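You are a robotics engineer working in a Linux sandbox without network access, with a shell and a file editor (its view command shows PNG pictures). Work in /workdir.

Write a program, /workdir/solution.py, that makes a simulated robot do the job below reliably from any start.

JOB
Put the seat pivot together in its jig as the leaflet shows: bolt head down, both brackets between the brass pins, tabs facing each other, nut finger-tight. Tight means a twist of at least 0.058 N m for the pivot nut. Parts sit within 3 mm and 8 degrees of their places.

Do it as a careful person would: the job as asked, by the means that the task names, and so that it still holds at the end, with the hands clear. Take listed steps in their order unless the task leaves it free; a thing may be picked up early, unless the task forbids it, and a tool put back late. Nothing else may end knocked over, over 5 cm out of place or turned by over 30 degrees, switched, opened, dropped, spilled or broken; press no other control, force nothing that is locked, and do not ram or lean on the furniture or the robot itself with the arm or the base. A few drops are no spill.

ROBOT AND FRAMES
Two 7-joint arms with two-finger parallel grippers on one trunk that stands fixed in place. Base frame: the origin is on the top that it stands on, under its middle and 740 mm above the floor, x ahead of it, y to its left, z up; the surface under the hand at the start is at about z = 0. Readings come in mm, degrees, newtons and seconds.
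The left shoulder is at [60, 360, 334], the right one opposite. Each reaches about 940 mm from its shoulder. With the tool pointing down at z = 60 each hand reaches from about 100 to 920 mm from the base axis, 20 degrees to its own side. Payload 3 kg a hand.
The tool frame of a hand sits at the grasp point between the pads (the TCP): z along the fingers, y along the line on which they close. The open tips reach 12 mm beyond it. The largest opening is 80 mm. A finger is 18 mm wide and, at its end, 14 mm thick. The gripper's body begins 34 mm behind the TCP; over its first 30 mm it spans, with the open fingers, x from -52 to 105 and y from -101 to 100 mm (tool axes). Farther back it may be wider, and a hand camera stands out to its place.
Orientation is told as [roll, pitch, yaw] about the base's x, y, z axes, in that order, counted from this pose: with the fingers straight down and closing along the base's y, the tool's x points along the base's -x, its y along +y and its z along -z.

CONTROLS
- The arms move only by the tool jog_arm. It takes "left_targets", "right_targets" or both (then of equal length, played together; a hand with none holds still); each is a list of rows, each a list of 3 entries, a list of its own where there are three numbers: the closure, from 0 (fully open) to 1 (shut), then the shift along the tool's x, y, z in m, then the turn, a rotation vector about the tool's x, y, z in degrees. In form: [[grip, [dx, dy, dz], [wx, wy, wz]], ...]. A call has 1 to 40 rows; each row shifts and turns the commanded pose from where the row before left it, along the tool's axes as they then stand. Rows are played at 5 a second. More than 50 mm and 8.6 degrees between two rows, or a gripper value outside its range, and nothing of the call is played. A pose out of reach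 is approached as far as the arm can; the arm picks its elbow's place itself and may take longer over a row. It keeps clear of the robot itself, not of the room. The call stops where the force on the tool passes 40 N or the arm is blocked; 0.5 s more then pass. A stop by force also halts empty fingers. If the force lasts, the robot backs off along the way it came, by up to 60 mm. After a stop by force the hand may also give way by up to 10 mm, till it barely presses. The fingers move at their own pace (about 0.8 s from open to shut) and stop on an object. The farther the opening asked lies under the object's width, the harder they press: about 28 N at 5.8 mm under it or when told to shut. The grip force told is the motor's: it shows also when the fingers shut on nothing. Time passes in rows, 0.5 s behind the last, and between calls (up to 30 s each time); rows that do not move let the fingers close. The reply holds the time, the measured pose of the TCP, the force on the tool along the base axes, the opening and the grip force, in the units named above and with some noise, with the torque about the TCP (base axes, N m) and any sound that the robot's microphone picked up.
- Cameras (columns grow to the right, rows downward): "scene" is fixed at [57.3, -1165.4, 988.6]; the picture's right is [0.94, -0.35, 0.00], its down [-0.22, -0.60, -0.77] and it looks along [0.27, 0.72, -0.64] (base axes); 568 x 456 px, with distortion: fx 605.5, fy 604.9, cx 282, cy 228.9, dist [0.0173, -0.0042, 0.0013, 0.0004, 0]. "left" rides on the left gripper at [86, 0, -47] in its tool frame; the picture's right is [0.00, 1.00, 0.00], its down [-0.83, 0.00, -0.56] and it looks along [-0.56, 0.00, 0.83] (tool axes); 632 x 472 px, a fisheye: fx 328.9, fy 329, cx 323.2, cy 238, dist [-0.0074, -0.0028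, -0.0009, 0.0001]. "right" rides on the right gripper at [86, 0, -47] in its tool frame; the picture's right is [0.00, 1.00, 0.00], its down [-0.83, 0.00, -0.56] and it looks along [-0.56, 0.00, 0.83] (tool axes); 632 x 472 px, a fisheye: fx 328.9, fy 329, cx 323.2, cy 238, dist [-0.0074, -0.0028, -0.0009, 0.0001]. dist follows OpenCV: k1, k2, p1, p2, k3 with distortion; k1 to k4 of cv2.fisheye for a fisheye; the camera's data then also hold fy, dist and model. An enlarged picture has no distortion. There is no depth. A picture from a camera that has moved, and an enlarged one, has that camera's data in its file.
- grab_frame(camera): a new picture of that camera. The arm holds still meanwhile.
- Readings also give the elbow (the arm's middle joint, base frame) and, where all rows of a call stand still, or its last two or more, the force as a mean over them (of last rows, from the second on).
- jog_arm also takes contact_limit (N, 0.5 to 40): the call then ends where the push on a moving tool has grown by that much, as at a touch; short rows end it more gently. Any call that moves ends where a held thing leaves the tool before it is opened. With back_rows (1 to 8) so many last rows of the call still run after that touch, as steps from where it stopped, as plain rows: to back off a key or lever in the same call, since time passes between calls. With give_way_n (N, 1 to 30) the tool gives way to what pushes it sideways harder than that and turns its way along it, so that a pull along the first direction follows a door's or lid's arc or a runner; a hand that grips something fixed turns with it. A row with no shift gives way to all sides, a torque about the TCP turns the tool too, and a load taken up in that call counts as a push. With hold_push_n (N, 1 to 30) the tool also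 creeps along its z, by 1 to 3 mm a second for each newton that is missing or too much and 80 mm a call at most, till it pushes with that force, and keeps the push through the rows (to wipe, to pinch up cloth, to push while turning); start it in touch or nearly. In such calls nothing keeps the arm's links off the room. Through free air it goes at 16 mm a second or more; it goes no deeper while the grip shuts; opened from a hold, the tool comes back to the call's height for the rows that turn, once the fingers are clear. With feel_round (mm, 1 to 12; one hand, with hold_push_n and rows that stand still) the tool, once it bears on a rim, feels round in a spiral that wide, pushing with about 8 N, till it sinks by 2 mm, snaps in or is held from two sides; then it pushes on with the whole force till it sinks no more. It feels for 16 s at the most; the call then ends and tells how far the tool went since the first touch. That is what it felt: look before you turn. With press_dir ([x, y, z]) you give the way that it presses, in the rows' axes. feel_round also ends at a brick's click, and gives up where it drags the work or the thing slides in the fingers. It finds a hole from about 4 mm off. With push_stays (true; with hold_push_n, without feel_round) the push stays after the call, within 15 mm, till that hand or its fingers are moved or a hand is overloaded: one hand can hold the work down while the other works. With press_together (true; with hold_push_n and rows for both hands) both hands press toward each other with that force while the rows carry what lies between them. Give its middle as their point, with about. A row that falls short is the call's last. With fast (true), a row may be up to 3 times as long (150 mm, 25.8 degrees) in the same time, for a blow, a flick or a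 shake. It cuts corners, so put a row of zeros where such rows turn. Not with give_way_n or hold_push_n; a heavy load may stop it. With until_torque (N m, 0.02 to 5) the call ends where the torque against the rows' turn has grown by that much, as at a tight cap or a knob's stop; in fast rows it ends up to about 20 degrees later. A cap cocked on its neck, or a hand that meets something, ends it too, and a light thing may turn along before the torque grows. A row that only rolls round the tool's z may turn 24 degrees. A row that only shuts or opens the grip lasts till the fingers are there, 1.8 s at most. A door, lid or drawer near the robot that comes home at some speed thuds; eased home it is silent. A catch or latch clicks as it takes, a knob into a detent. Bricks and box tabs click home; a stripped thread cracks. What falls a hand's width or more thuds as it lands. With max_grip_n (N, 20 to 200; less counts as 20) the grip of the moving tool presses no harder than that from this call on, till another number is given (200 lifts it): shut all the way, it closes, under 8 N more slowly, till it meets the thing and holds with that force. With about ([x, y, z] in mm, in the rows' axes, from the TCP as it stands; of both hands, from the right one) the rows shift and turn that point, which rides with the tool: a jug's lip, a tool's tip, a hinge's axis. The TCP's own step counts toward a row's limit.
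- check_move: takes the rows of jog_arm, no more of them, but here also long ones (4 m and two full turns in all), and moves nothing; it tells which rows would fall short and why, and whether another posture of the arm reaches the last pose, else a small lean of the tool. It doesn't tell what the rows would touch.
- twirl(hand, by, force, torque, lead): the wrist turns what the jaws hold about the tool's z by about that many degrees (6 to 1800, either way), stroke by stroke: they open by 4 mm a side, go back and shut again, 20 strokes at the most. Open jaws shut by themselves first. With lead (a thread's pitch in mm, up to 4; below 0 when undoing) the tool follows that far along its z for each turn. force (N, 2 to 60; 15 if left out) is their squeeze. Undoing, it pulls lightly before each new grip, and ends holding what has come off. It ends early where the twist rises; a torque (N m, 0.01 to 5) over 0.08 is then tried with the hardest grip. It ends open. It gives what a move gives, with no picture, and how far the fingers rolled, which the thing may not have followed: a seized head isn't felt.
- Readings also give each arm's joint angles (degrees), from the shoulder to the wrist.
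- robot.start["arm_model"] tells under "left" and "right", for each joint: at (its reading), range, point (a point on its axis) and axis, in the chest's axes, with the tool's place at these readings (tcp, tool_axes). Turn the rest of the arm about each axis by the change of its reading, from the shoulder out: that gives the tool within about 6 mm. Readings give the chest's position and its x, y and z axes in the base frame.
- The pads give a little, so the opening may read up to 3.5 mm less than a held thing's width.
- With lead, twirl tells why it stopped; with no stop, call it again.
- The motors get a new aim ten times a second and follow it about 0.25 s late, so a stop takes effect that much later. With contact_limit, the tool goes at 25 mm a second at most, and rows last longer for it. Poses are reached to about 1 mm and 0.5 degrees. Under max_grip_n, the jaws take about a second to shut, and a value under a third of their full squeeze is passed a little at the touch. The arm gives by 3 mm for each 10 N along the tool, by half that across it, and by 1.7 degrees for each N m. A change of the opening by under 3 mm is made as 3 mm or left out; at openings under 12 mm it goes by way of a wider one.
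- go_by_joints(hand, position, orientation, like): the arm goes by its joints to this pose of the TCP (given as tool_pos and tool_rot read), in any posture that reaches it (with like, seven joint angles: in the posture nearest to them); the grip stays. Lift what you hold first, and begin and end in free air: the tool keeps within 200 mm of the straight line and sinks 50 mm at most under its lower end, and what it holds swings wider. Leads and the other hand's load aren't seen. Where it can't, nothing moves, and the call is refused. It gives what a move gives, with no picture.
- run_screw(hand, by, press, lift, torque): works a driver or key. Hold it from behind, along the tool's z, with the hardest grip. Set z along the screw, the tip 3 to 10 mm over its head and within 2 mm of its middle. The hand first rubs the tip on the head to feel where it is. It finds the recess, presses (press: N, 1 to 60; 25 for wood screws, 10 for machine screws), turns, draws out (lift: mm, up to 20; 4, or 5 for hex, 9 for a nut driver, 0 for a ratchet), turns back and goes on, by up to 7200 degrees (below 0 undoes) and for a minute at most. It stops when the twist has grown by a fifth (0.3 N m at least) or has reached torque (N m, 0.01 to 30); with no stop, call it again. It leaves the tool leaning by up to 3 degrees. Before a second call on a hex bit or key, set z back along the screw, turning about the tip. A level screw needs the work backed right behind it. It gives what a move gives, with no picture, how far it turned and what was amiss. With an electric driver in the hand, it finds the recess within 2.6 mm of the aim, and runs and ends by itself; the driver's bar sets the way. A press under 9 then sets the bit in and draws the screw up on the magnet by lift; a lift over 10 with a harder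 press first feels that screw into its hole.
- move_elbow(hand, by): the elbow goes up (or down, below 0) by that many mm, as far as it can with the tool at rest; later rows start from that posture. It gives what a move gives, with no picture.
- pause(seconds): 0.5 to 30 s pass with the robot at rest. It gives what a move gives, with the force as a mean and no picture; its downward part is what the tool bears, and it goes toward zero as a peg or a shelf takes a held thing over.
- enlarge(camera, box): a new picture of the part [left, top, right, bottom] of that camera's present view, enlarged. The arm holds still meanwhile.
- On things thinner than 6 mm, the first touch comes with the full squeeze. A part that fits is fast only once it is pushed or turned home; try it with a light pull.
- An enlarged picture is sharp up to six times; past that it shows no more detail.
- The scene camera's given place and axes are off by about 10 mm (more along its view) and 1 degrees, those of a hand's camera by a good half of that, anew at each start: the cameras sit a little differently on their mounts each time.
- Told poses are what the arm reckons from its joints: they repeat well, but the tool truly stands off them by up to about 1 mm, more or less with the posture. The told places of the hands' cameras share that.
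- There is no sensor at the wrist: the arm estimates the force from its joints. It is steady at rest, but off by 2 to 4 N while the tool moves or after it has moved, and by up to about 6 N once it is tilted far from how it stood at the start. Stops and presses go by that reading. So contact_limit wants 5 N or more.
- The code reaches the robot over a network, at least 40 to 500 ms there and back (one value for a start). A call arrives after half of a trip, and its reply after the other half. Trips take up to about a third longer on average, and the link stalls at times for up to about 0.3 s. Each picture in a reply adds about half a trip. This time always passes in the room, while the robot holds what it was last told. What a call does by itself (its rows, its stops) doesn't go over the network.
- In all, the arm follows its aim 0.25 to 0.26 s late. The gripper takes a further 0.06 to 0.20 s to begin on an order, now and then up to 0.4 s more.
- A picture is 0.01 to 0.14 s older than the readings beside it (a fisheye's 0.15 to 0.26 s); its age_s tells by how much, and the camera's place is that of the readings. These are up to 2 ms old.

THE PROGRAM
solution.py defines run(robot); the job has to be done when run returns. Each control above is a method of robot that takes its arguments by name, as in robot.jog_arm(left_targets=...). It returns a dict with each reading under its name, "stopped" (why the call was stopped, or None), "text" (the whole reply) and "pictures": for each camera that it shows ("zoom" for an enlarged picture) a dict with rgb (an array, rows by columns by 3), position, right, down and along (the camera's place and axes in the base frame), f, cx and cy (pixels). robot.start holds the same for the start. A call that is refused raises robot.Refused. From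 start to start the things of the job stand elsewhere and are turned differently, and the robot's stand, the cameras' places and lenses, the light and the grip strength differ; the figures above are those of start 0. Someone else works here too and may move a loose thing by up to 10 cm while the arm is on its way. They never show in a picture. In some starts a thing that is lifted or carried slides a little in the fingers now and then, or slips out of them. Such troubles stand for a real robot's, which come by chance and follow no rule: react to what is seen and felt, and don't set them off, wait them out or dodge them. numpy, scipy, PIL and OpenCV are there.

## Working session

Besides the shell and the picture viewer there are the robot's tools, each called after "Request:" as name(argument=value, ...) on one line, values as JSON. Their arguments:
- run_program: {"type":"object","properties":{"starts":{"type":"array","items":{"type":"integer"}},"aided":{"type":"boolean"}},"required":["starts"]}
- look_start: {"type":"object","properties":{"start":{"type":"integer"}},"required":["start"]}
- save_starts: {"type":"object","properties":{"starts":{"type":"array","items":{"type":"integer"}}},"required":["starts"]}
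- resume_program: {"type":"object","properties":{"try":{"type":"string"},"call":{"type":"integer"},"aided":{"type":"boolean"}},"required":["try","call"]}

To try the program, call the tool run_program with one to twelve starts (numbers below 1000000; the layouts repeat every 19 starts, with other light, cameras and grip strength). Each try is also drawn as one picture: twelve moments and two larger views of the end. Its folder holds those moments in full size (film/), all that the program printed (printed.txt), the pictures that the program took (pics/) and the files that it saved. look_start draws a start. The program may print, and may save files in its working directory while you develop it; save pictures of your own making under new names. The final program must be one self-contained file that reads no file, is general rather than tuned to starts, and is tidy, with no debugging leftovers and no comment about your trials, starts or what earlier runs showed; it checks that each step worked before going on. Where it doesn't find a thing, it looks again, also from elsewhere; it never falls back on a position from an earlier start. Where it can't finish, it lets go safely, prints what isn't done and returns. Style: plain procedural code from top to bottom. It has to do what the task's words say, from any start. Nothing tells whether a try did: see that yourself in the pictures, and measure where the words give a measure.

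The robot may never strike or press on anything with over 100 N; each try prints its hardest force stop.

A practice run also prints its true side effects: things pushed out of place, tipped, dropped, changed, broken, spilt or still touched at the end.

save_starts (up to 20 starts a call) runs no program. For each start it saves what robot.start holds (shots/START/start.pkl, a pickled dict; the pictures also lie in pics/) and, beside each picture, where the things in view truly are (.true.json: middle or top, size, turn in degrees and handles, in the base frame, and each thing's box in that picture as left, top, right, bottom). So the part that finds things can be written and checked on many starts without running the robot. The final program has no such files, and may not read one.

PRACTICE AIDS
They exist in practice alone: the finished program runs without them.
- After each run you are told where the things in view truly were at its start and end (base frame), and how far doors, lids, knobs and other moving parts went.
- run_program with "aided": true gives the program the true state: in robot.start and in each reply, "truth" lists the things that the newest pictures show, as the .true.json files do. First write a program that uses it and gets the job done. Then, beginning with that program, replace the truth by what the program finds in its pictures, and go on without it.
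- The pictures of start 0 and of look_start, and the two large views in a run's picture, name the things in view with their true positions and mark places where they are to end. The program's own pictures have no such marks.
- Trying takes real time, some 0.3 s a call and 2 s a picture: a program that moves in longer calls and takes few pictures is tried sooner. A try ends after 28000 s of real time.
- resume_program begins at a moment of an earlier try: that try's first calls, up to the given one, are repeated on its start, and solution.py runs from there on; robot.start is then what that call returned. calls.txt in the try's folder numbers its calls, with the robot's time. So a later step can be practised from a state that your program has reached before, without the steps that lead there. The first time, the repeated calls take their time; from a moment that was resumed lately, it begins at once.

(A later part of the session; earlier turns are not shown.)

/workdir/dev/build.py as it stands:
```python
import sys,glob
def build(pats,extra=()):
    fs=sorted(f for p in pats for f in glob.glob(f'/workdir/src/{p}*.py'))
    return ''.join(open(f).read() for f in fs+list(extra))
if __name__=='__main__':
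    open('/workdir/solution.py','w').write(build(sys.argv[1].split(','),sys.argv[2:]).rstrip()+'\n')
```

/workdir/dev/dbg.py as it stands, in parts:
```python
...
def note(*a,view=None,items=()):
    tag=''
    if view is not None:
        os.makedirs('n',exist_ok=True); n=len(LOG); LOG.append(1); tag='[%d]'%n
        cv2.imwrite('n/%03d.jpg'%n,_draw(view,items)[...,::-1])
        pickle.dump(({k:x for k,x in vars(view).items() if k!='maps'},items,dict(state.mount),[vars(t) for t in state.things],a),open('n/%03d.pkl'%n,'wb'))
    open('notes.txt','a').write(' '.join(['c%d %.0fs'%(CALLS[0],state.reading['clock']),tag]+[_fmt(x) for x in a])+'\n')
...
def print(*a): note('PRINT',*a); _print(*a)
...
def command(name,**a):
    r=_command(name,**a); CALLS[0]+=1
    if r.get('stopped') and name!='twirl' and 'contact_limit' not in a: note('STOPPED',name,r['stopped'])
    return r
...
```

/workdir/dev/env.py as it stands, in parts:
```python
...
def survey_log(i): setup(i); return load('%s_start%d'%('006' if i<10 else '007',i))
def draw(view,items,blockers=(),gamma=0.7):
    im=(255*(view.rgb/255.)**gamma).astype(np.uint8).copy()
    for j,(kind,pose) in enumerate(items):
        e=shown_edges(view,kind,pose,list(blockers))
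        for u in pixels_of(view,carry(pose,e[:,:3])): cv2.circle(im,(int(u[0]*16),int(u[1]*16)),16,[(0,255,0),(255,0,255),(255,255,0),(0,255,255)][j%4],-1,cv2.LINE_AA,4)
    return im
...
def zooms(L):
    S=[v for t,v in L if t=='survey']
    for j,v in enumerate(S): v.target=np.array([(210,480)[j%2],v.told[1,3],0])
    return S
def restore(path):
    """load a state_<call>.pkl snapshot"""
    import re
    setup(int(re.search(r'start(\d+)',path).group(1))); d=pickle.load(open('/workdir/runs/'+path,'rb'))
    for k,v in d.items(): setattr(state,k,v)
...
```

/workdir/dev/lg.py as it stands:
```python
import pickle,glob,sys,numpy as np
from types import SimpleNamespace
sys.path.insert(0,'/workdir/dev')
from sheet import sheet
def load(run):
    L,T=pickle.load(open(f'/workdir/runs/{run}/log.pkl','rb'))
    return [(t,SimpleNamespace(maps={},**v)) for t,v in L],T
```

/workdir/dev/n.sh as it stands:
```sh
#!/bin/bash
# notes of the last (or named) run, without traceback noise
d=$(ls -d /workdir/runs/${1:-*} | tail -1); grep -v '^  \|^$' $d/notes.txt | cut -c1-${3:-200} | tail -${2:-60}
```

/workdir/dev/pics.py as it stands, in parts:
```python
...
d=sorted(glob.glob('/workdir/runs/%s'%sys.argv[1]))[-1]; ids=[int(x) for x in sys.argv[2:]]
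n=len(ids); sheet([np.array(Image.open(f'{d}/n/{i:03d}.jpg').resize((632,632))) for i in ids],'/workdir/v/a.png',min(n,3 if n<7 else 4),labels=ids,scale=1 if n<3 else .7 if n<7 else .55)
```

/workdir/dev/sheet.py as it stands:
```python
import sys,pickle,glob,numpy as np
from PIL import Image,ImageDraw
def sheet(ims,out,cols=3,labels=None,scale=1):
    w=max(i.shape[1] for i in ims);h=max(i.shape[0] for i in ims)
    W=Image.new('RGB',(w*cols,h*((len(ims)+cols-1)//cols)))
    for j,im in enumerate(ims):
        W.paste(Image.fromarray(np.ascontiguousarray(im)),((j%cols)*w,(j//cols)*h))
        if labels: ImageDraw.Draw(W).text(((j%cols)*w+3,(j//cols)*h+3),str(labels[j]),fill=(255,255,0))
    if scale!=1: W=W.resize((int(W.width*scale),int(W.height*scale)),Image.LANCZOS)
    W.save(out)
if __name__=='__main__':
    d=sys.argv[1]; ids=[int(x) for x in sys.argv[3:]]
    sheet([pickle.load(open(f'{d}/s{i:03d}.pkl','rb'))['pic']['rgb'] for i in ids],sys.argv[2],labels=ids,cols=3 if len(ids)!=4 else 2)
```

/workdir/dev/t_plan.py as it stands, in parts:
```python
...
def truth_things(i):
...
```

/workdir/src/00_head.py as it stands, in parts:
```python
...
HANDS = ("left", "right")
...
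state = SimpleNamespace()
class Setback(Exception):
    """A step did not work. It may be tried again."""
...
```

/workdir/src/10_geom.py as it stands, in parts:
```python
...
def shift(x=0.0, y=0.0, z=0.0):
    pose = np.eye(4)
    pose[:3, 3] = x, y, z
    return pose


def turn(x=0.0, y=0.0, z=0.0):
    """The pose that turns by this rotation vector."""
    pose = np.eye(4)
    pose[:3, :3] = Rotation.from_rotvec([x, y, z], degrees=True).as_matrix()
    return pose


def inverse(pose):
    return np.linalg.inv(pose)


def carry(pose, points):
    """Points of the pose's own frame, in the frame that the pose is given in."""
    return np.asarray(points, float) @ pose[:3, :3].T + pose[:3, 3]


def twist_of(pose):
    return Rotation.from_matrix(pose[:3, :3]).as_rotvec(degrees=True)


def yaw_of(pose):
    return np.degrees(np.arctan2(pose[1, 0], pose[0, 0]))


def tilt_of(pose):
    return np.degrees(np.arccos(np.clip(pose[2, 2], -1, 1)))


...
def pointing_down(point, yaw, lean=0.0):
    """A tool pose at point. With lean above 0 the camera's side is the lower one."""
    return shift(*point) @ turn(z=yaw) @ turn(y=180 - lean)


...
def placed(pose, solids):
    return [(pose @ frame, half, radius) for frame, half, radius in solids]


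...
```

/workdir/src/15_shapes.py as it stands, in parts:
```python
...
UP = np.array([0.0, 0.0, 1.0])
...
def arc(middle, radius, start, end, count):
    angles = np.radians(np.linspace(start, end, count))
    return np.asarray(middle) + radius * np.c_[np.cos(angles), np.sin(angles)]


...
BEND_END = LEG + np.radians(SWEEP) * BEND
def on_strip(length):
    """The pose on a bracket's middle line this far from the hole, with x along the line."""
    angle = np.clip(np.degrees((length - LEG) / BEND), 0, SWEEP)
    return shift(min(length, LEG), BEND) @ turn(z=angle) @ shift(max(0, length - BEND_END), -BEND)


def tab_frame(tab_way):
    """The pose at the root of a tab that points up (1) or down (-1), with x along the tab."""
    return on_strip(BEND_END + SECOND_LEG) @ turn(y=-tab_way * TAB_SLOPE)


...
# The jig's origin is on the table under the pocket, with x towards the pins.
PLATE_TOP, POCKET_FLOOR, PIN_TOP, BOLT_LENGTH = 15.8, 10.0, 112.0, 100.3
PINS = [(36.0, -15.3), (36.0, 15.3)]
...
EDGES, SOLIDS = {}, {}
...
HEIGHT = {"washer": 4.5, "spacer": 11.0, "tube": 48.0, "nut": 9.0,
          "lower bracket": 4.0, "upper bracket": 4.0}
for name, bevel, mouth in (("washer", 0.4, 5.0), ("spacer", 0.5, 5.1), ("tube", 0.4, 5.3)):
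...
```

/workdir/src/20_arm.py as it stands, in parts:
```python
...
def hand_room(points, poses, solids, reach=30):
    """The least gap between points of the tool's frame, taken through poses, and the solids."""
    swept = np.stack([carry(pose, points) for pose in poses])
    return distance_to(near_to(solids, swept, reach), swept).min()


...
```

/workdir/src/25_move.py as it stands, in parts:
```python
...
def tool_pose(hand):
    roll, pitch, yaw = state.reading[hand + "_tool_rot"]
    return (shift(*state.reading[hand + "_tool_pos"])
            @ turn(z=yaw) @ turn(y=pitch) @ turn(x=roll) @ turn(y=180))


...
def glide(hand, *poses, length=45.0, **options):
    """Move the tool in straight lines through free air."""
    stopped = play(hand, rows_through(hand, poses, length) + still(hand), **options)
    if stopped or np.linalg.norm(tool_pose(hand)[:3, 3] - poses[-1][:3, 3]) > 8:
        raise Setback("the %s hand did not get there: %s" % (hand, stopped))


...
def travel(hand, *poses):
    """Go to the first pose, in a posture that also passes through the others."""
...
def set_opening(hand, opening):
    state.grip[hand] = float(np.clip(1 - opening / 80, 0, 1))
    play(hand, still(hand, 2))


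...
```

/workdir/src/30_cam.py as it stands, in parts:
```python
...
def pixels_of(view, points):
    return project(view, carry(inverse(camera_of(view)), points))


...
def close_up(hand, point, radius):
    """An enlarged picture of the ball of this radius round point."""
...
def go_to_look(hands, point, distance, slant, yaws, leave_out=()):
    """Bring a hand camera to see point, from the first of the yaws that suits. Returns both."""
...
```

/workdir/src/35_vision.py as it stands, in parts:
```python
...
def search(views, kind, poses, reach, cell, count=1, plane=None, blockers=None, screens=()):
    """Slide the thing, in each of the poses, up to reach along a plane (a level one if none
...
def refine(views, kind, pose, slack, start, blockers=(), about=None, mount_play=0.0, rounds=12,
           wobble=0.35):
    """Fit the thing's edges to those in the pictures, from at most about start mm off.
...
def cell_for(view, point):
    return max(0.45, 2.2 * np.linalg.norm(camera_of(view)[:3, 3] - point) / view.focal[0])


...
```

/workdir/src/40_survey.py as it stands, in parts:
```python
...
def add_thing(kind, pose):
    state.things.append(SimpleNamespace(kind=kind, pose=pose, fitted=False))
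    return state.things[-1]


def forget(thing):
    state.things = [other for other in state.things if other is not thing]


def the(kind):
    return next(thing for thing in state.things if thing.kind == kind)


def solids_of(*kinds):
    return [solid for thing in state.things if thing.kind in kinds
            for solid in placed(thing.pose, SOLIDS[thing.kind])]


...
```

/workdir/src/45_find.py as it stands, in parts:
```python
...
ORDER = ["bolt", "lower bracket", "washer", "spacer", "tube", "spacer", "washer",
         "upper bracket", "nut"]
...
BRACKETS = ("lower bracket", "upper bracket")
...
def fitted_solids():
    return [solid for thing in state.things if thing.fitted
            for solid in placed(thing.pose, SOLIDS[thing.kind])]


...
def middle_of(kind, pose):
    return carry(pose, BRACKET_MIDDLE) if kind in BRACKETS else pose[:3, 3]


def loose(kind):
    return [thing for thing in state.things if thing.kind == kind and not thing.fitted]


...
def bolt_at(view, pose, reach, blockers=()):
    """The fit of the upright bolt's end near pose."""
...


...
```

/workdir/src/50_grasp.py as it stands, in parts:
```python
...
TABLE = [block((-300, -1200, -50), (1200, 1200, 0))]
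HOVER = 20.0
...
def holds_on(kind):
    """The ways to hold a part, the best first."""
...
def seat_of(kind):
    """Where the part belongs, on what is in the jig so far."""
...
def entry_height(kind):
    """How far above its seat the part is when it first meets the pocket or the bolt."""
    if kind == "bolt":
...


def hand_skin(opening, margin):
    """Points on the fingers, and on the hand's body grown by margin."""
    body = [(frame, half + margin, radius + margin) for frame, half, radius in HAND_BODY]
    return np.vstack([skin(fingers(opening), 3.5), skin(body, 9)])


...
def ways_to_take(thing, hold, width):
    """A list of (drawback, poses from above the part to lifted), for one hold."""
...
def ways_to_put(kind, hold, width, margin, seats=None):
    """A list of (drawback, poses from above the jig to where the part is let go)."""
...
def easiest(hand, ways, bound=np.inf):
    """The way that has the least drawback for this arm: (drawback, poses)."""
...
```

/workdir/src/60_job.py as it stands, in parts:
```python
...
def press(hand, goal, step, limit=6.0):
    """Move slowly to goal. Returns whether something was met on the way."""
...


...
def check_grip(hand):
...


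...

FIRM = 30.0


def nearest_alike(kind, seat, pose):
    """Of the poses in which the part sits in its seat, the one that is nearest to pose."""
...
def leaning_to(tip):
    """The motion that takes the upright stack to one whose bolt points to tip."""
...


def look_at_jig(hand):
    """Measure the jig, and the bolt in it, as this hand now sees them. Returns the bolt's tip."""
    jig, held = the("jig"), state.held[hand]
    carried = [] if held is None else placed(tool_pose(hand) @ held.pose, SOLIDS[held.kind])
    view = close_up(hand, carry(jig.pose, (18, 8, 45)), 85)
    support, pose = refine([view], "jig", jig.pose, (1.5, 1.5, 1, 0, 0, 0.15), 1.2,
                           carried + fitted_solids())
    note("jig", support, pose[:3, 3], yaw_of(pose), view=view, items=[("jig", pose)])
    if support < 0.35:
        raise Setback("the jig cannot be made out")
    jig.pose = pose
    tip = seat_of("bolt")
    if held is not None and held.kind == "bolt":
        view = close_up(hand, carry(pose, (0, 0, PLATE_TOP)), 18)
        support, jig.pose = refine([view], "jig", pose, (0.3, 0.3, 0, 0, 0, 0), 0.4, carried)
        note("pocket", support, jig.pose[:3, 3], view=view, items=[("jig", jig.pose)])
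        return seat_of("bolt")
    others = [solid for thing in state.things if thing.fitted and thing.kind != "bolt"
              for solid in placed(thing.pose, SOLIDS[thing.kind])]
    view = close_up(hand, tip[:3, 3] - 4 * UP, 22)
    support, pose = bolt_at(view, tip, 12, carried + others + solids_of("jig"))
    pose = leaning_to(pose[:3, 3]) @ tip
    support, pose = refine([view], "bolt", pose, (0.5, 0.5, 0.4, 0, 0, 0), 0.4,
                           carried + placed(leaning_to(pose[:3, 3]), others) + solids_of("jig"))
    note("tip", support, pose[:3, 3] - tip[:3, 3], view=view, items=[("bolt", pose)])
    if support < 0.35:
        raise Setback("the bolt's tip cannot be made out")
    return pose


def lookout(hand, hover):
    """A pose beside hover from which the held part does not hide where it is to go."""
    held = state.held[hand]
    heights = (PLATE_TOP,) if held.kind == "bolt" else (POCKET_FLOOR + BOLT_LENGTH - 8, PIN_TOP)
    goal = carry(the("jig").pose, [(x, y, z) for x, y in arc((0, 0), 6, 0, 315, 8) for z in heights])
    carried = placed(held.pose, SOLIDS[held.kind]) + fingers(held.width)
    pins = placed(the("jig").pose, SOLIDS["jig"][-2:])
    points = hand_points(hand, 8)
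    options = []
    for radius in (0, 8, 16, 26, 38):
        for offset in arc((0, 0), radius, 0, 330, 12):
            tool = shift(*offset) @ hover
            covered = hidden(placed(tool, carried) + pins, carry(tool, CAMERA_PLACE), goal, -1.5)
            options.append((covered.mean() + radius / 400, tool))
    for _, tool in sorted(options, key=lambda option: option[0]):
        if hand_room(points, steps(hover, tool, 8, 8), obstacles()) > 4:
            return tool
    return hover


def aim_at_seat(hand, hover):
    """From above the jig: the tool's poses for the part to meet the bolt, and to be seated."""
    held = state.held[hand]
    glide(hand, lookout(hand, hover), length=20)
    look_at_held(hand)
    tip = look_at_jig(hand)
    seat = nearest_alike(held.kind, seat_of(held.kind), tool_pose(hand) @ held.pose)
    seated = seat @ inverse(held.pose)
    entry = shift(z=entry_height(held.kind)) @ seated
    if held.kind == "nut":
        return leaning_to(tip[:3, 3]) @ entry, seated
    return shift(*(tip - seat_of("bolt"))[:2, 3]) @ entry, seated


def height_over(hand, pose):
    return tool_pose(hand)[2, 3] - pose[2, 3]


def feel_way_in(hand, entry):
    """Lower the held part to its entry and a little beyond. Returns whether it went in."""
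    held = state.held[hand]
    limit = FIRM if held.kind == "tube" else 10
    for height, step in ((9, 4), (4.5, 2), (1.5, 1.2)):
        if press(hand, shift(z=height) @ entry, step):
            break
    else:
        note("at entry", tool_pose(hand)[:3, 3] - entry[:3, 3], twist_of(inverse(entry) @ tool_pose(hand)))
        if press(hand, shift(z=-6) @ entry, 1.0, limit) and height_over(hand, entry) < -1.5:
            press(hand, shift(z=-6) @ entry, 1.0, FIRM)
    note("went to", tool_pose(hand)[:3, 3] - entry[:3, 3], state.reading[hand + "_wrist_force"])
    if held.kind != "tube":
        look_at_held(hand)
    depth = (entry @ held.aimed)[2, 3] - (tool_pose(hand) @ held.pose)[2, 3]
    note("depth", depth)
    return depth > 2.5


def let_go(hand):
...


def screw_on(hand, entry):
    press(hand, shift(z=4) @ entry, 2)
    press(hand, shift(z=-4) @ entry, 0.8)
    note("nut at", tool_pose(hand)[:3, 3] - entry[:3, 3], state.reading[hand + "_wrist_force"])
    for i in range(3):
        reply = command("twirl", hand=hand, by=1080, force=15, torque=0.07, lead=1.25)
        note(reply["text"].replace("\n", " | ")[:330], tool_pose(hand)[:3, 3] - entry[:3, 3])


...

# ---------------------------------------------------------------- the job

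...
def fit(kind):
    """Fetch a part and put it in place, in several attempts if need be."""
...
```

```bash
cd /workdir; dev/n.sh '' 200 420 | grep -v ' jig \| at grasp\|small\|before gr\|grasp cost\|at entry\|held \|===== put\|depth\|went to'
```

```text
c182 329s  ===== pick spacer cpu 1 real 234
c192 343s  PRINT Setback with the spacer: the spacer is no longer where it was
c195 347s [2] around
c195 347s  ===== pick spacer cpu 3 real 250
c220 386s [8] tip 0.60 [-0.01  0.66  0.33]
c228 403s  seated True 16.10 [ 0.88 -0.18 39.2 ] [-0.6, 3.4, 0.2]
c230 407s  ===== pick tube cpu 5 real 315
c255 444s [15] tip 0.71 [ 0.15 -0.39  0.5 ]
c262 461s  seated False -0.00 [0.27 0.22 0.71] [0.6, 1.1, 10.4]
c268 471s [17] tip 0.63 [0.51 0.62 0.15]
c270 481s  pressed [ 0.39 -1.76  1.05] [0.9, 3.3, 2.8] 12.00
c271 483s  ===== pick spacer cpu 8 real 407
c292 509s [23] tip 0.64 [0.73 0.19 0.34]
c300 524s  seated False 7.45 [-0.22  0.15  7.4 ] [-1.4, 2.7, 1.1]
c302 527s  ===== pick washer cpu 11 real 466
c324 557s [30] tip 0.60 [ 0.62 -0.58  0.39]
c332 572s  seated False 0.00 [-0.35 -0.17  0.83] [-1.4, 1.8, 3.2]
c334 576s  ===== pick upper bracket cpu 13 real 524
c342 592s [32] upper bracket [0.61, 0.74] [ 256.49 -444.19   43.67] 0.24
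c364 629s [37] tip 0.53 [0.01 0.45 0.32]
c373 646s  seated False 0.00 [-0.23  0.37 -0.33] [-0.1, -1.1, 3.6]
c375 649s  ===== pick nut cpu 22 real 627
c400 688s [44] tip 0.57 [ 0.97 -0.68  0.21]
c403 697s  nut at [0.19 0.11 0.11] [-1.2, 2.9, 0.6]
c404 765s  clock: 764.9 | left_tool_pos: [370.1, -130.3, 122.1] | left_tool_rot: [-0.5, -0.4, 148.7] | left_wrist_force: [2.1, 2.5, 0.0] | left_mean force: [2.12, 2.55, 0.03] | left_wrist_torque: [-0.27, 0.13, -0.12] | left_finger_gap: 20.4 | left_finger_force: 0.1 | left_joint angles: [13.6, 32.7, 45.0, 118.7, -34.6, 42.9, -130.6] | left_ [-0.61  0.21 -3.29]
c405 827s  clock: 826.7 | left_tool_pos: [369.8, -130.3, 119.4] | left_tool_rot: [-1.5, 0.5, -177.5] | left_wrist_force: [2.5, 1.7, 1.2] | left_mean force: [2.24, 1.54, 0.78] | left_wrist_torque: [-0.36, 0.24, -0.07] | left_finger_gap: 21.2 | left_finger_force: 0.1 | left_joint angles: [18.3, 31.1, 40.3, 118.6, -31.8, 42.3, -98.3] | left_e [-0.91  0.21 -5.99]
c406 839s  clock: 838.7 | left_tool_pos: [369.7, -130.3, 119.3] | left_tool_rot: [-1.1, 0.1, 175.8] | left_wrist_force: [-0.3, 5.0, 0.3] | left_mean force: [-0.19, 5.04, 0.34] | left_wrist_torque: [-0.5, -0.22, -0.14] | left_finger_gap: 21.2 | left_finger_force: 0.2 | left_joint angles: [16.9, 31.6, 41.6, 118.7, -32.6, 42.2, -104.5] | left [-1.01  0.21 -6.09]
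c410 852s  END cpu 25 real 1120
```

```bash
cd /workdir && grep 'c2[012][0-9] ' runs/019_start3/notes.txt | cut -c1-150 | tail -12; cat > dev/t.py <<'EOF'
from env import *
import glob
f=sorted(glob.glob('/workdir/runs/019_start3/state_2[01]*.pkl'))[0]; restore(f.split('runs/')[1])
h=[h for h in HANDS if state.held[h]][0]; held=state.held[h]; print(h,inverse(held.pose))
c,p=easiest(h,ways_to_put(held.kind,inverse(held.pose),held.width,0)); print(inverse(the('jig').pose)@p[1])
EOF
cd dev; python3 t.py; python3 -c "
from PIL import Image
im=Image.open('/workdir/runs/019_start3/film.png'); print(im.size)"
```

```text
c205 366s [4] before grasp spacer 0.70 [ 0.13  0.07 -0.08]
c209 373s  at grasp [-0.08 -0.22 -0.04]
c212 377s [5] held spacer 0.66 [ 0.08 -0.87 -0.3 ] [-0.05 -0.22  0.  ] 16.80
c212 377s  ===== put left cpu 4 real 273
c218 386s [6] held spacer 0.62 [0.78 0.75 0.39] [ 0.08 -0.11  0.03] 16.80
c219 386s [7] jig 0.82 [ 370.09 -130.61   -0.27] -89.99
c220 386s [8] tip 0.60 [-0.01  0.66  0.33]
c224 394s  at entry [-0.51 -0.44  0.94] [-0.17 -0.17  0.29]
c225 397s  went to [ 0.79  0.86 -5.96] [-0.9, 2.3, 1.0]
c226 397s [9] held spacer 0.63 [ 0.28  0.2  -0.29] [-0.06  0.06  0.05] 16.80
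c226 397s  depth 6.26
c228 403s  seated True 16.10 [ 0.88 -0.18 39.2 ] [-0.6, 3.4, 0.2]
left [[ 1.  -0.  -0.  -0.1]
 [-0.  -1.   0.   0.9]
 [-0.  -0.  -1.   8.2]
 [ 0.   0.   0.   1. ]]
[[ 1.  -0.  -0.  -0.1]
 [-0.  -1.   0.   0.9]
 [-0.  -0.  -1.  54.2]
 [ 0.   0.   0.   1. ]]
(1280, 1000)
```

View /workdir/runs/019_start3/film.png

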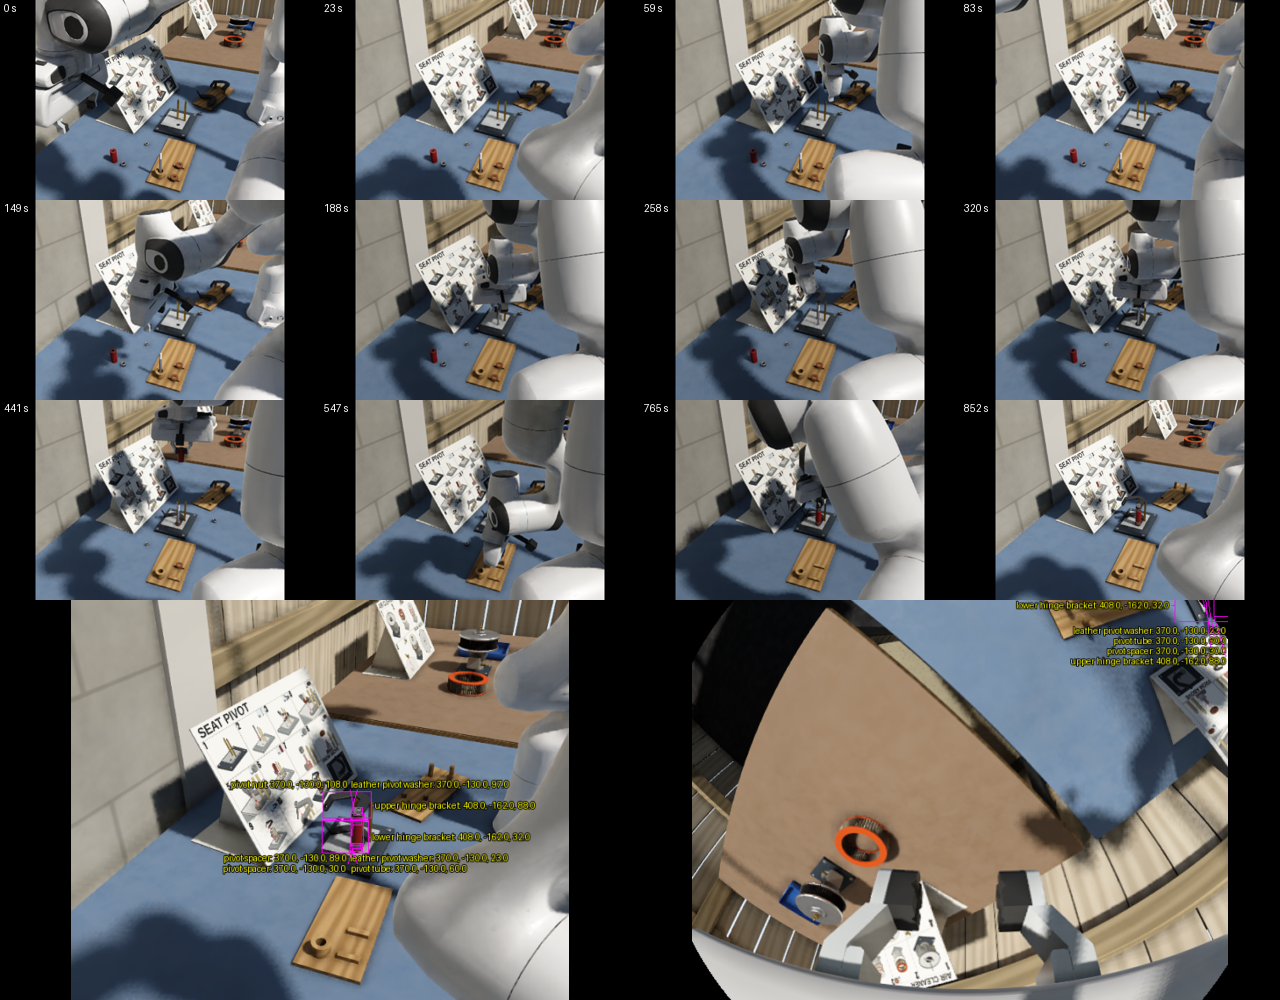

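```bash
cd /workdir && sed -i 's/skin(body, 9)\])/skin(body, 6.5)])/' src/50_grasp.py && cat > exp.py <<'EOF'
h='left'
def rep(r): note({k:v for k,v in r.items() if not k.startswith(('left','right','chest')) and k not in('pictures','text','truth')}, r['text'].split('\n')[-3:], tool_pose(h)[:3,3], r[h+'_wrist_torque'],r[h+'_finger_gap'])
rep(robot.start) if 0 else None
rep(command("twirl", hand=h, by=720, force=15, torque=0.12, lead=1.25))
rep(command("twirl", hand=h, by=180, force=15, torque=0.12, lead=1.25))
t=tool_pose(h); set_opening(h,30); glide(h,shift(z=30)@t,length=10)
v=close_up(h,carry(the('jig').pose,(0,0,100)),22); note('x',view=v)
EOF
python3 dev/build.py 0,1,2,3,4,5,6 dev/dbg.py; ls runs/019_start3/state_3*; sed -n '403,407p' runs/019_start3/calls.txt; cp runs/019_start3/state_375.pkl runs/019_start3/state_405.pkl; echo 019_start3/state_405.pkl > resume.txt
```

```text
runs/019_start3/state_302.pkl
runs/019_start3/state_316.pkl
runs/019_start3/state_334.pkl
runs/019_start3/state_355.pkl
runs/019_start3/state_375.pkl
runs/019_start3/state_392.pkl
403 696.9 s jog_arm
404 764.9 s twirl
405 826.7 s twirl
406 838.7 s twirl
407 840.0 s jog_arm
```

Request:
resume_program(try="019_start3", call=405, aided=true)

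```text
start 3: the program ran to its end; ended at 855 s after 5 calls; force stops 0; side effects: none; picture: runs/020_start3/film.png
truly, at the start (base frame, mm): pivot bolt middle [335.0, 134.0, 58.0], turned -87.0 degrees; lower hinge bracket middle [318.0, -361.0, 36.0], turned -105.0 degrees; leather pivot washer middle [289.0, 132.0, 18.0], turned -87.0 degrees; pivot spacer middle [312.0, -254.0, 6.0], turned 118.0 degrees; pivot tube middle [509.0, 130.0, 24.0], turned 135.0 degrees; pivot spacer middle [470.0, 135.0, 6.0], turned 179.0 degrees; leather pivot washer middle [292.0, 77.0, 18.0], turned -87.0 degrees; upper hinge bracket middle [283.0, -486.0, 31.0], turned -105.0 degrees; pivot nut middle [441.0, 12.0, 5.0], turned -9.0 degrees; leaflet middle [591.0, -241.0, 133.0], turned -95.0 degrees; hardware board middle [319.0, 58.0, 15.0], turned -87.0 degrees
truly, at the end (base frame, mm): pivot bolt middle [370.0, -130.0, 61.0], turned -152.0 degrees; lower hinge bracket middle [408.0, -162.0, 32.0], turned -89.0 degrees; leather pivot washer middle [370.0, -130.0, 23.0], turned -173.0 degrees; pivot spacer middle [370.0, -130.0, 89.0], turned 133.0 degrees; pivot tube middle [370.0, -130.0, 60.0], turned 63.0 degrees; pivot spacer middle [370.0, -130.0, 30.0], turned 90.0 degrees; leather pivot washer middle [370.0, -130.0, 97.0], turned -148.0 degrees; upper hinge bracket middle [408.0, -163.0, 88.0], turned -90.0 degrees; pivot nut middle [370.0, -130.0, 108.0], turned -106.0 degrees; hardware board middle [319.0, 58.0, 15.0], turned -87.0 degrees; leaflet middle [591.0, -241.0, 133.0], turned -95.0 degrees; bracket rest middle [290.0, -425.0, 21.0], turned -105.0 degrees
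```

```bash
cd /workdir; dev/n.sh '' 200 900
```

```text
c406 839s  {'stopped': 'the twist at the wrist rose to the torque asked for', 'clock': 839.0, 'fingers rolled': 2.0, 'strokes': 2} ['fingers rolled: 2.0', 'strokes: 2', 'stopped: the twist at the wrist rose to the torque asked for'] [ 369.9 -130.3  119.3] [-0.21, 0.03, -0.02] 21.20
c407 851s  {'stopped': 'the twist at the wrist rose to the torque asked for', 'clock': 851.2, 'fingers rolled': 2.0, 'strokes': 2} ['fingers rolled: 2.0', 'strokes: 2', 'stopped: the twist at the wrist rose to the torque asked for'] [ 369.9 -130.2  119. ] [-0.28, 0.03, 0.05] 21.60
c410 854s [0] x
c410 854s  END cpu 1 real 811
```

```bash
cd /workdir && rm exp.py && python3 - <<'EOF'
p='src/60_job.py'; s=open(p).read()
a=s.index('def screw_on'); b=s.index('# ---------------------------------------------------------------- the job')
s=s[:a]+'''def slide_home(hand, hover, drop):
    """Bring the held part into its pocket or onto the bolt, and down to where it is let go."""
    kind = state.held[hand].kind
    limit = FIRM if kind == "tube" else 10
    for offset in [(0, 0), (0, 0)] + list(arc((0, 0), 0.6, 0, 300, 6)):
        entry, seated = aim_at_seat(hand, hover)
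        glide(hand, shift(z=HOVER - 4) @ entry)
        if feel_way_in(hand, shift(*offset) @ entry):
            if height_over(hand, seated) > drop + 4:
                press(hand, shift(z=drop + 3) @ seated, 4, limit)
            met = press(hand, shift(z=drop or -1.5) @ seated, 1.0, limit)
            note("seated", met, drop, tool_pose(hand)[:3, 3] - seated[:3, 3], state.reading[hand + "_wrist_force"])
            check_grip(hand)
            return entry
        print("The %s did not go in; aiming anew" % kind)
        glide(hand, shift(z=HOVER) @ entry, length=6)
    raise Setback("the %s does not go in" % kind)


def screw_on(hand, hover):
    """Set the held nut on the bolt's tip and turn it until it is tight."""
    entry, seated = aim_at_seat(hand, hover)
    glide(hand, shift(z=HOVER - 4) @ entry)
    press(hand, shift(z=4) @ entry, 2)
    press(hand, entry @ shift(z=4), 0.8)
    note("nut at", tool_pose(hand)[:3, 3] - entry[:3, 3], state.reading[hand + "_wrist_force"])
    check_grip(hand)
    state.tight = False
    for _ in range(6):
        reply = command("twirl", hand=hand, by=900, force=15, torque=TIGHT, lead=PITCH)
        note("twirl", reply["stopped"], reply["fingers rolled"], reply["strokes"], tool_pose(hand)[:3, 3] - seated[:3, 3], twist_of(inverse(entry) @ tool_pose(hand)))
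        reached = "torque asked for" in (reply["stopped"] or "")
        state.tight = reached and abs(reply["fingers rolled"]) < 30
        if state.tight or height_over(hand, seated) < -3:
            break
    return entry


def height_on_bolt(view, thing):
    """Find a fitted part along the bolt. Returns the support and its height above its seat."""
    kind, seat = thing.kind, thing.pose
    others = solids_of("jig") + [solid for other in state.things if other.fitted
                                 and other is not thing for solid in placed(other.pose, SOLIDS[other.kind])]
    if kind == "bolt":
        support, pose = bolt_at(view, seat, 3, others)
        height = np.linalg.norm((pose - seat)[:3, 3])
    else:
        top = POCKET_FLOOR + BOLT_LENGTH - seat[2, 3]
        turns = [turn(z=yaw) for yaw in range(0, 60, 10)] if kind == "nut" else [turn()]
        if kind in BRACKETS:
            turns = [turn(z=35) @ turn(y=droop) @ turn(z=-35) for droop in (0, 3, 6, 9)]
        poses = [shift(z=z) @ seat @ each for z in np.arange(0, top, 1.5) for each in turns]
        cell = cell_for(view, seat[:3, 3])
        guesses = search([view], kind, poses, 2, cell, 4, seat, others)
        fits = []
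        for guess in [seat] + [pose for _, pose in guesses]:
            guess = shift(*(seat - guess)[:2, 3] / 2) @ guess
            fits.append(refine([view], kind, guess, (0.5, 0.5, 1.5, 1.5, 1.5, 2), 1.2, others))
        support, pose = max(fits, key=lambda fit: fit[0] - 0.002 * fit[1][2, 3])
        height = pose[2, 3] - seat[2, 3]
    note("on bolt", kind, support, height, (pose - seat)[:2, 3], tilt_of(pose), view=view, items=[(kind, pose)])
    return support, height


def check_seated(hand, thing):
    """Look at the part just let go, from elsewhere if need be. Returns how high it sits."""
    middle = middle_of(thing.kind, thing.pose)
    radius = 70 if thing.kind in BRACKETS else 24 + HEIGHT.get(thing.kind, 0) / 2
    for yaws in (None, (0, 40, -40), (-80, -120, 80, 120)):
        try:
            if yaws:
                go_to_look([hand], middle, 220, 35, yaws, state.things)
            look_at_jig(hand)
            for lift in (0, 45) if thing.pose[2, 3] < 70 else (0,):
                support, height = height_on_bolt(close_up(hand, middle + lift * UP, radius), thing)
                if support > 0.38:
                    return height
        except Setback as setback:
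            print("Could not look at the stack:", setback)
    forget(thing)
    state.lost_at = middle
    raise Setback("the %s is not in its place" % thing.kind)


def press_down(hand, thing):
    """Push the top part of the stack home, with a fingertip on each side of the bolt.

    Returns how high above its seat it then is.
    """
    top = thing.pose[2, 3] + HEIGHT[thing.kind] / 2
    points, ways = hand_skin(12, 3), []
    for yaw in range(0, 360, 30):
        home = pointing_down((*thing.pose[:2, 3], top + 12), yaw)
        if hand_room(points, [shift(z=2) @ home], solids_of("jig", "leaflet")) > 2:
            ways.append((0, [shift(z=PIN_TOP + 50 - top) @ home, home]))
    poses = easiest(hand, ways)[1]
    if poses is None:
        raise Setback("the %s cannot be pressed down" % thing.kind)
    travel(hand, *poses)
    set_opening(hand, 12)
    before = the("jig").pose
    look_at_jig(hand)
    home = the("jig").pose @ inverse(before) @ poses[1]
    for limit in (FIRM, FIRM + 8):
        if height_over(hand, home) > 8:
            press(hand, shift(z=5) @ home, 3, limit)
        press(hand, shift(z=-14) @ home, 1.2, limit)
        height = height_over(hand, home)
        note("pressed", tool_pose(hand)[:3, 3] - home[:3, 3], state.reading[hand + "_wrist_force"], state.reading[hand + "_finger_gap"])
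        if height < 2.2:
            break
    glide(hand, poses[0], length=12)
    return height


def put_in_place(hand):
    """Carry the held part to the jig, set it on its seat and see that it is there."""
    held = state.held[hand]
    kind = held.kind
    seats = [seat_of(kind) @ turn(z=yaw) for yaw in range(0, 360, 60)] if kind == "bolt" else None
    poses = easiest(hand, ways_to_put(kind, inverse(held.pose), held.width, 0, seats))[1]
    if poses is None:
        raise Setback("the %s cannot be put in place as it is held" % kind)
    drop = poses[1][2, 3] - poses[0][2, 3] + entry_height(kind) + HOVER
    travel(hand, *poses)
    entry = screw_on(hand, poses[0]) if kind == "nut" else slide_home(hand, poses[0], drop)
    let_go(hand)
    thing = add_thing(kind, seat_of(kind))
    thing.fitted = True
    glide(hand, shift(z=(entry - tool_pose(hand))[2, 3] + HOVER + 10) @ tool_pose(hand), length=12)
    if kind == "tube":
        press_down(hand, thing)
    height = check_seated(hand, thing)
    if height > 3 and kind != "nut" and thing.pose[2, 3] > 50 and kind != "bolt":
        press_down(hand, thing)


'''+s[b:]
s=s.replace('''FIRM = 30.0
''','''FIRM = 30.0
TIGHT = 0.12
PITCH = 1.25
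''')
# split the look at the jig from the look at the bolt's tip
a=s.index('def look_at_jig'); b=s.index('def lookout')
s=s[:a]+'''def carried_by(hand):
    held = state.held[hand]
    return [] if held is None else placed(tool_pose(hand) @ held.pose, SOLIDS[held.kind])


def look_at_jig(hand):
    """Measure the jig as this hand now sees it, and move the fitted parts' poses with it."""
    jig = the("jig")
    view = close_up(hand, carry(jig.pose, (18, 8, 45)), 85)
    support, pose = refine([view], "jig", jig.pose, (1.5, 1.5, 1, 0, 0, 0.15), 1.2,
                           carried_by(hand) + fitted_solids())
    note("jig", support, pose[:3, 3], yaw_of(pose), view=view, items=[("jig", pose)])
    if support < 0.35:
        raise Setback("the jig cannot be made out")
    if not fitted_solids():
        view = close_up(hand, carry(pose, (0, 0, PLATE_TOP)), 18)
        support, pose = refine([view], "jig", pose, (0.3, 0.3, 0, 0, 0, 0), 0.4, carried_by(hand))
        note("pocket", support, pose[:3, 3], view=view, items=[("jig", pose)])
    change = pose @ inverse(jig.pose)
    for thing in state.things:
        if thing.fitted or thing is jig:
            thing.pose = change @ thing.pose


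def look_at_tip(hand):
    """Measure where the fitted bolt's tip is; the bolt may lean in its pocket."""
    upright, blockers = seat_of("bolt"), carried_by(hand) + solids_of("jig")
    stack = fitted_solids()[len(SOLIDS["bolt"]):]
    view = close_up(hand, upright[:3, 3] - 4 * UP, 22)
    lean = leaning_to(bolt_at(view, upright, 12, blockers + stack)[1][:3, 3])
    support, pose = refine([view], "bolt", lean @ upright, (0.5, 0.5, 0.4, 0, 0, 0), 0.4,
                           blockers + placed(lean, stack))
    note("tip", support, pose[:3, 3] - upright[:3, 3], view=view, items=[("bolt", pose)])
    if support < 0.35:
        raise Setback("the bolt's tip cannot be made out")
    return pose[:3, 3]


'''+s[b:]
s=s.replace('''    tip = look_at_jig(hand)
    seat = nearest''','''    look_at_jig(hand)
    seat = nearest''')
s=s.replace('''    if held.kind == "nut":
        return leaning_to(tip[:3, 3]) @ entry, seated
    return shift(*(tip - seat_of("bolt"))[:2, 3]) @ entry, seated
''','''    if held.kind == "nut":
        entry = leaning_to(look_at_tip(hand)) @ entry
    elif held.kind != "bolt":
        entry = shift(*look_at_tip(hand)[:2] - seat[:2, 3]) @ entry
    return entry, seated
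''')
s=s.replace('''    limit = FIRM if held.kind == "tube" else 10
    for height, step''','''    limit = FIRM if held.kind == "tube" else 10
    rim_level = (entry @ held.pose)[2, 3]
    for height, step''').replace("depth = (entry @ held.aimed)[2, 3] -","depth = rim_level -")
open(p,'w').write(s)
p='src/15_shapes.py'; s=open(p).read()
s=s.replace("BOLT_LENGTH = 15.8, 10.0, 112.0, 100.3","BOLT_LENGTH = 15.8, 10.4, 112.0, 100.3").replace('"lower bracket": 4.0, "upper bracket": 4.0}','"lower bracket": 4.4, "upper bracket": 4.2}')
open(p,'w').write(s)
EOF
python3 dev/build.py 0,1,2,3,4,5,6 dev/dbg.py; cd dev; (python3 t_plan.py 0 1 2 4 5 6 7 8 9 > /tmp/a.txt 2>&1 &); python3 t_plan.py 10 11 12 13 14 15 16 17 18 > /tmp/b.txt 2>&1; sleep 45; cat /tmp/a.txt /tmp/b.txt
```

```text
0 bo:l0.8/0 lo:r1.7/7[33,72,10] wa:l1.8/0 sp:l1.3/0 tu:l1.2/0 sp:r1.3/0 wa:l0.9/0 up:r2.9/30[53,49,4] nu:r0.7/0 6
1 bo:l1.5/0 lo:l3.6/0[31,75,15] wa:r3.2/0 sp:r4.1/0(11s) tu:l0.9/0 sp:l1.0/0 wa:l2.3/0 up:r5.6/4[48,55,4] nu:l0.7/0 26
2 bo:r1.6/0 lo:l2.5/7[33,72,10] wa:r2.1/0 sp:l1.7/0 tu:NONE sp:l0.9/0 wa:r1.4/0 up:NONE nu:r1.3/0 5
4 bo:l1.0/0 lo:r1.7/8[33,72,10] wa:l2.3/0 sp:l1.5/0 tu:l1.0/0 sp:l1.0/0 wa:l1.1/0 up:r2.1/22[48,54,4] nu:r0.9/0 4
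5 bo:r1.1/0 lo:r1.9/7[33,72,10] wa:r1.5/0 sp:l1.4/0 tu:r0.9/0 sp:r1.2/0 wa:r1.1/0 up:r2.6/21[48,54,4] nu:l0.6/0 4
6 bo:l1.1/0 lo:r1.7/7[33,72,10] wa:l2.4/0 sp:l6.7/9 tu:NONE sp:l1.4/0 wa:l1.6/0 up:NONE nu:r1.0/0 10
7 bo:r1.2/0 lo:l2.0/18[31,75,15] wa:r1.5/0 sp:l1.9/0 tu:l0.8/0 sp:l1.4/0 wa:r0.9/0 up:r4.3/10[32,73,-6] nu:l0.6/0 4
8 bo:l1.2/0 lo:r3.0/15[31,75,15] wa:l1.9/0 sp:l1.4/0 tu:r2.1/0 sp:r1.6/0 wa:l0.8/0 up:r1.6/14[48,54,4] nu:l0.6/0 5
9 bo:r1.5/0 lo:l2.0/8[33,72,10] wa:r2.4/0 sp:r1.9/0 tu:r3.2/0 sp:l0.8/0 wa:r1.3/0 up:r5.4/13[48,54,4] nu:l0.8/0 10
10 bo:l1.7/0 lo:l2.1/8[33,72,10] wa:r2.0/0 sp:r1.8/0 tu:r1.1/0 sp:l0.9/0 wa:l2.1/0 up:r1.8/10[33,72,-10] nu:l0.6/0 5
11 bo:l0.8/0 lo:r1.7/7[33,72,10] wa:l2.0/0 sp:l2.6/0 tu:r1.0/0 sp:NONE wa:l1.4/0 up:r1.8/27[33,72,-10] nu:r0.9/0 9
12 bo:r1.2/0 lo:l2.7/8[33,72,10] wa:r1.5/0 sp:r2.1/0 tu:l0.8/0 sp:l1.5/0 wa:l2.0/0 up:l1.7/1[33,72,-10] nu:r1.0/0 5
13 bo:l1.7/0 lo:l6.4/0[31,75,15](12s) wa:r2.0/0 sp:l5.3/15 tu:l1.1/0 sp:l0.9/0 wa:l2.0/0 up:r4.1/22[48,54,4] nu:r0.8/0 21
14 bo:l1.3/0 lo:r1.7/8[33,72,10] wa:l2.7/0 sp:r3.1/0 tu:r2.3/0 sp:r2.4/0 wa:l1.2/0 up:r2.5/18[44,60,4] nu:l0.6/0 7
15 bo:l2.4/0 lo:r5.0/1[31,75,15] wa:r3.0/0 sp:l4.5/15(15s) tu:r2.3/0 sp:l1.0/0 wa:r2.4/0 up:r3.9/17[44,60,11] nu:l1.1/0 29
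16 bo:l1.0/0 lo:l3.3/7[31,75,15] wa:l2.3/0 sp:l1.8/0 tu:r1.0/0 sp:r1.2/0 wa:l1.1/0 up:r1.7/12[48,54,4] nu:r0.7/0 6
17 bo:l2.2/0 lo:l2.2/10[31,75,15] wa:r1.8/0 sp:r2.0/0 tu:l0.8/0 sp:l1.0/0 wa:l1.6/0 up:r1.3/1[33,72,-10] nu:l0.6/0 4
18 bo:l1.4/0 lo:l3.9/8[31,75,15] wa:r1.9/0 sp:NONE tu:r0.9/0 sp:r1.0/0 wa:l1.9/0 up:l6.4/35[18,0,7] nu:r1.0/0 19
```

```bash
cd /workdir/dev && cat > t.py <<'EOF'
from t_plan import *
from sheet import sheet
ims=[]
for i,k,n in ((2,'tube',0),(2,'upper bracket',0),(6,'tube',0),(6,'upper bracket',0),(11,'spacer',1),(18,'spacer',0)):
    truth_things(i); L,T=survey_log(i); truth_things(i); t=loose(k)[n]; p=t.pose; m=middle_of(k,p)
    V=zooms(L); v=min(V,key=lambda v:np.linalg.norm((v.target-m)[:2])); u=pixels_of(v,m).astype(int)
    im=np.pad(draw(v,[(k,p)]),((200,200),(200,200),(0,0)))[u[1]+30:u[1]+370,u[0]+30:u[0]+370]; ims.append(im)
    for kk in ORDER[:ORDER.index(k)+2*n]:
        x=[y for y in loose(kk) if y is not t][0]; x.pose=seat_of(kk); x.fitted=True
    H=holds_on(k); tk=[len(ways_to_take(t,h,w))>0 for d,h,w in H]; pu=[len(ways_to_put(k,h,w,3))>0 for d,h,w in H]
    print(i,k,(inverse(the('jig').pose)@p)[:3,3],round(tilt_of(p)),'holds',len(H),'take',sum(tk),'put',sum(pu),'both',sum(a and b for a,b in zip(tk,pu)))
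sheet(ims,'/workdir/v/a.png',3,scale=1.2)
EOF
python3 t.py
```

```text
2 tube [ 62.  112.5  11. ] 90 holds 18 take 0 put 18 both 0
2 upper bracket [401.4  15.8   5.1] 21 holds 456 take 0 put 176 both 0
6 tube [  8.9 113.8  11. ] 90 holds 18 take 0 put 18 both 0
6 upper bracket [393.8   8.9  11.8] 14 holds 456 take 0 put 176 both 0
11 spacer [ 17.6 -35.4  15.5] 0 holds 75 take 0 put 70 both 0
18 spacer [-32.6 -12.7  15.5] 0 holds 75 take 0 put 75 both 0
```

View /workdir/v/a.png

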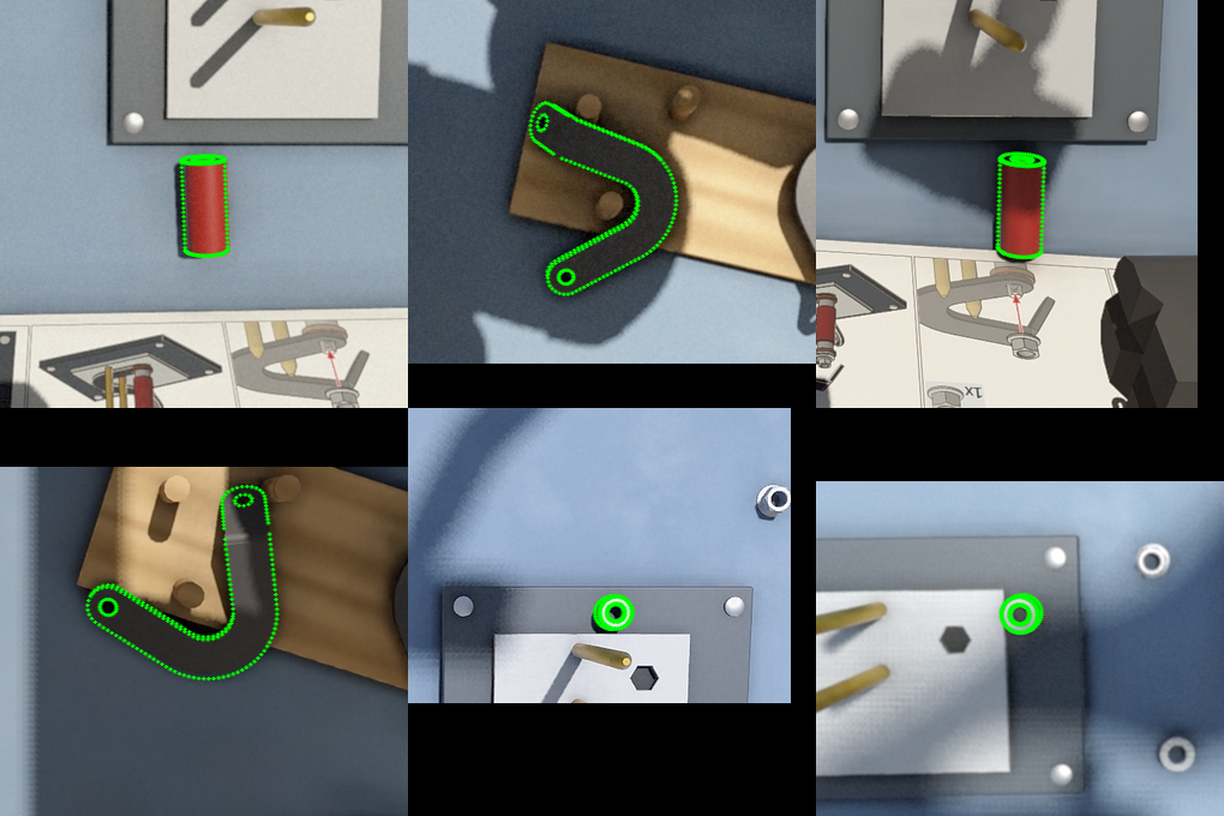

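```bash
cd /workdir/dev && cat > t.py <<'EOF'
from t_plan import *
for i in (2,6):
    truth_things(i); t=loose('upper bracket')[0]; t0=loose('lower bracket')[0]; forget(t0); out=[]
    print(i,[carry(t.pose@on_strip(s),(0,0,0))[2].round() for s in (0,20,42,60,80,BEND_END,BEND_END+20,BEND_END+37)],carry(t.pose@tab_frame(-1),(32,0,0))[2].round())
    for s in list(range(0,136,4)):
      best=[]
      for way in (0,180):
        for lean in (0,15,-15,-30,-45):
          for depth in (7,9.5,11):
            tool=t.pose@on_strip(s)@turn(z=way)@pointing_down((0,0,0),0,lean)@shift(0,0,-depth)
            P=hand_skin(21+6,1)
            r=[hand_room(P,[tool],S) for S in (TABLE,placed(the('rest').pose,SOLIDS['rest'][:1]),placed(the('rest').pose,SOLIDS['rest'][1:]),placed(t.pose,SOLIDS[t.kind]))]
            best.append((round(min(r[:3]),1),s,way,lean,depth,round(r[3],1)))
      if max(best)[0]>-1: out.append(tuple(map(float,max(best))))
    print(str(out).replace('.0','').replace(', ',','))
EOF
python3 t.py | sed 's/np.float64//g'
```

```text
2 [(5.0), (7.0), (10.0), (14.0), (21.0), (25.0), (29.0), (32.0)] 9.0
[]
6 [(12.0), (12.0), (13.0), (15.0), (19.0), (23.0), (26.0), (29.0)] 5.0
[(3.8,0,180,0,11,3),(3.9,4,180,0,11,3),(3,8,180,0,11,3),(0.5,12,180,-15,11,3),(-0.6,40,0,-45,11,-1.2),(0.1,44,0,-30,11,-1.1),(0.5,48,0,-45,11,-1.5),(1.6,52,0,-45,11,-1.5),(2.8,56,0,-45,11,-1.5),(3.3,60,0,-45,11,-1.5),(3.2,64,0,-45,11,-1.5),(1.8,68,0,-45,11,-1.5),(0.3,72,180,-30,11,-1.1),(1.8,76,180,-30,11,-1),(3.7,80,180,-30,11,-1.2),(3.6,84,180,-30,11,-0.7),(2.8,88,180,-30,11,-1.3),(1.6,92,180,-15,11,-0.1),(1.5,96,180,-45,11,-1.5),(-0.8,100,180,-45,11,-0.3),(-0.6,120,0,-30,9.5,3),(1.9,124,0,-30,11,3),(5.2,128,0,-30,11,3),(5.5,132,180,15,11,3)]
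```

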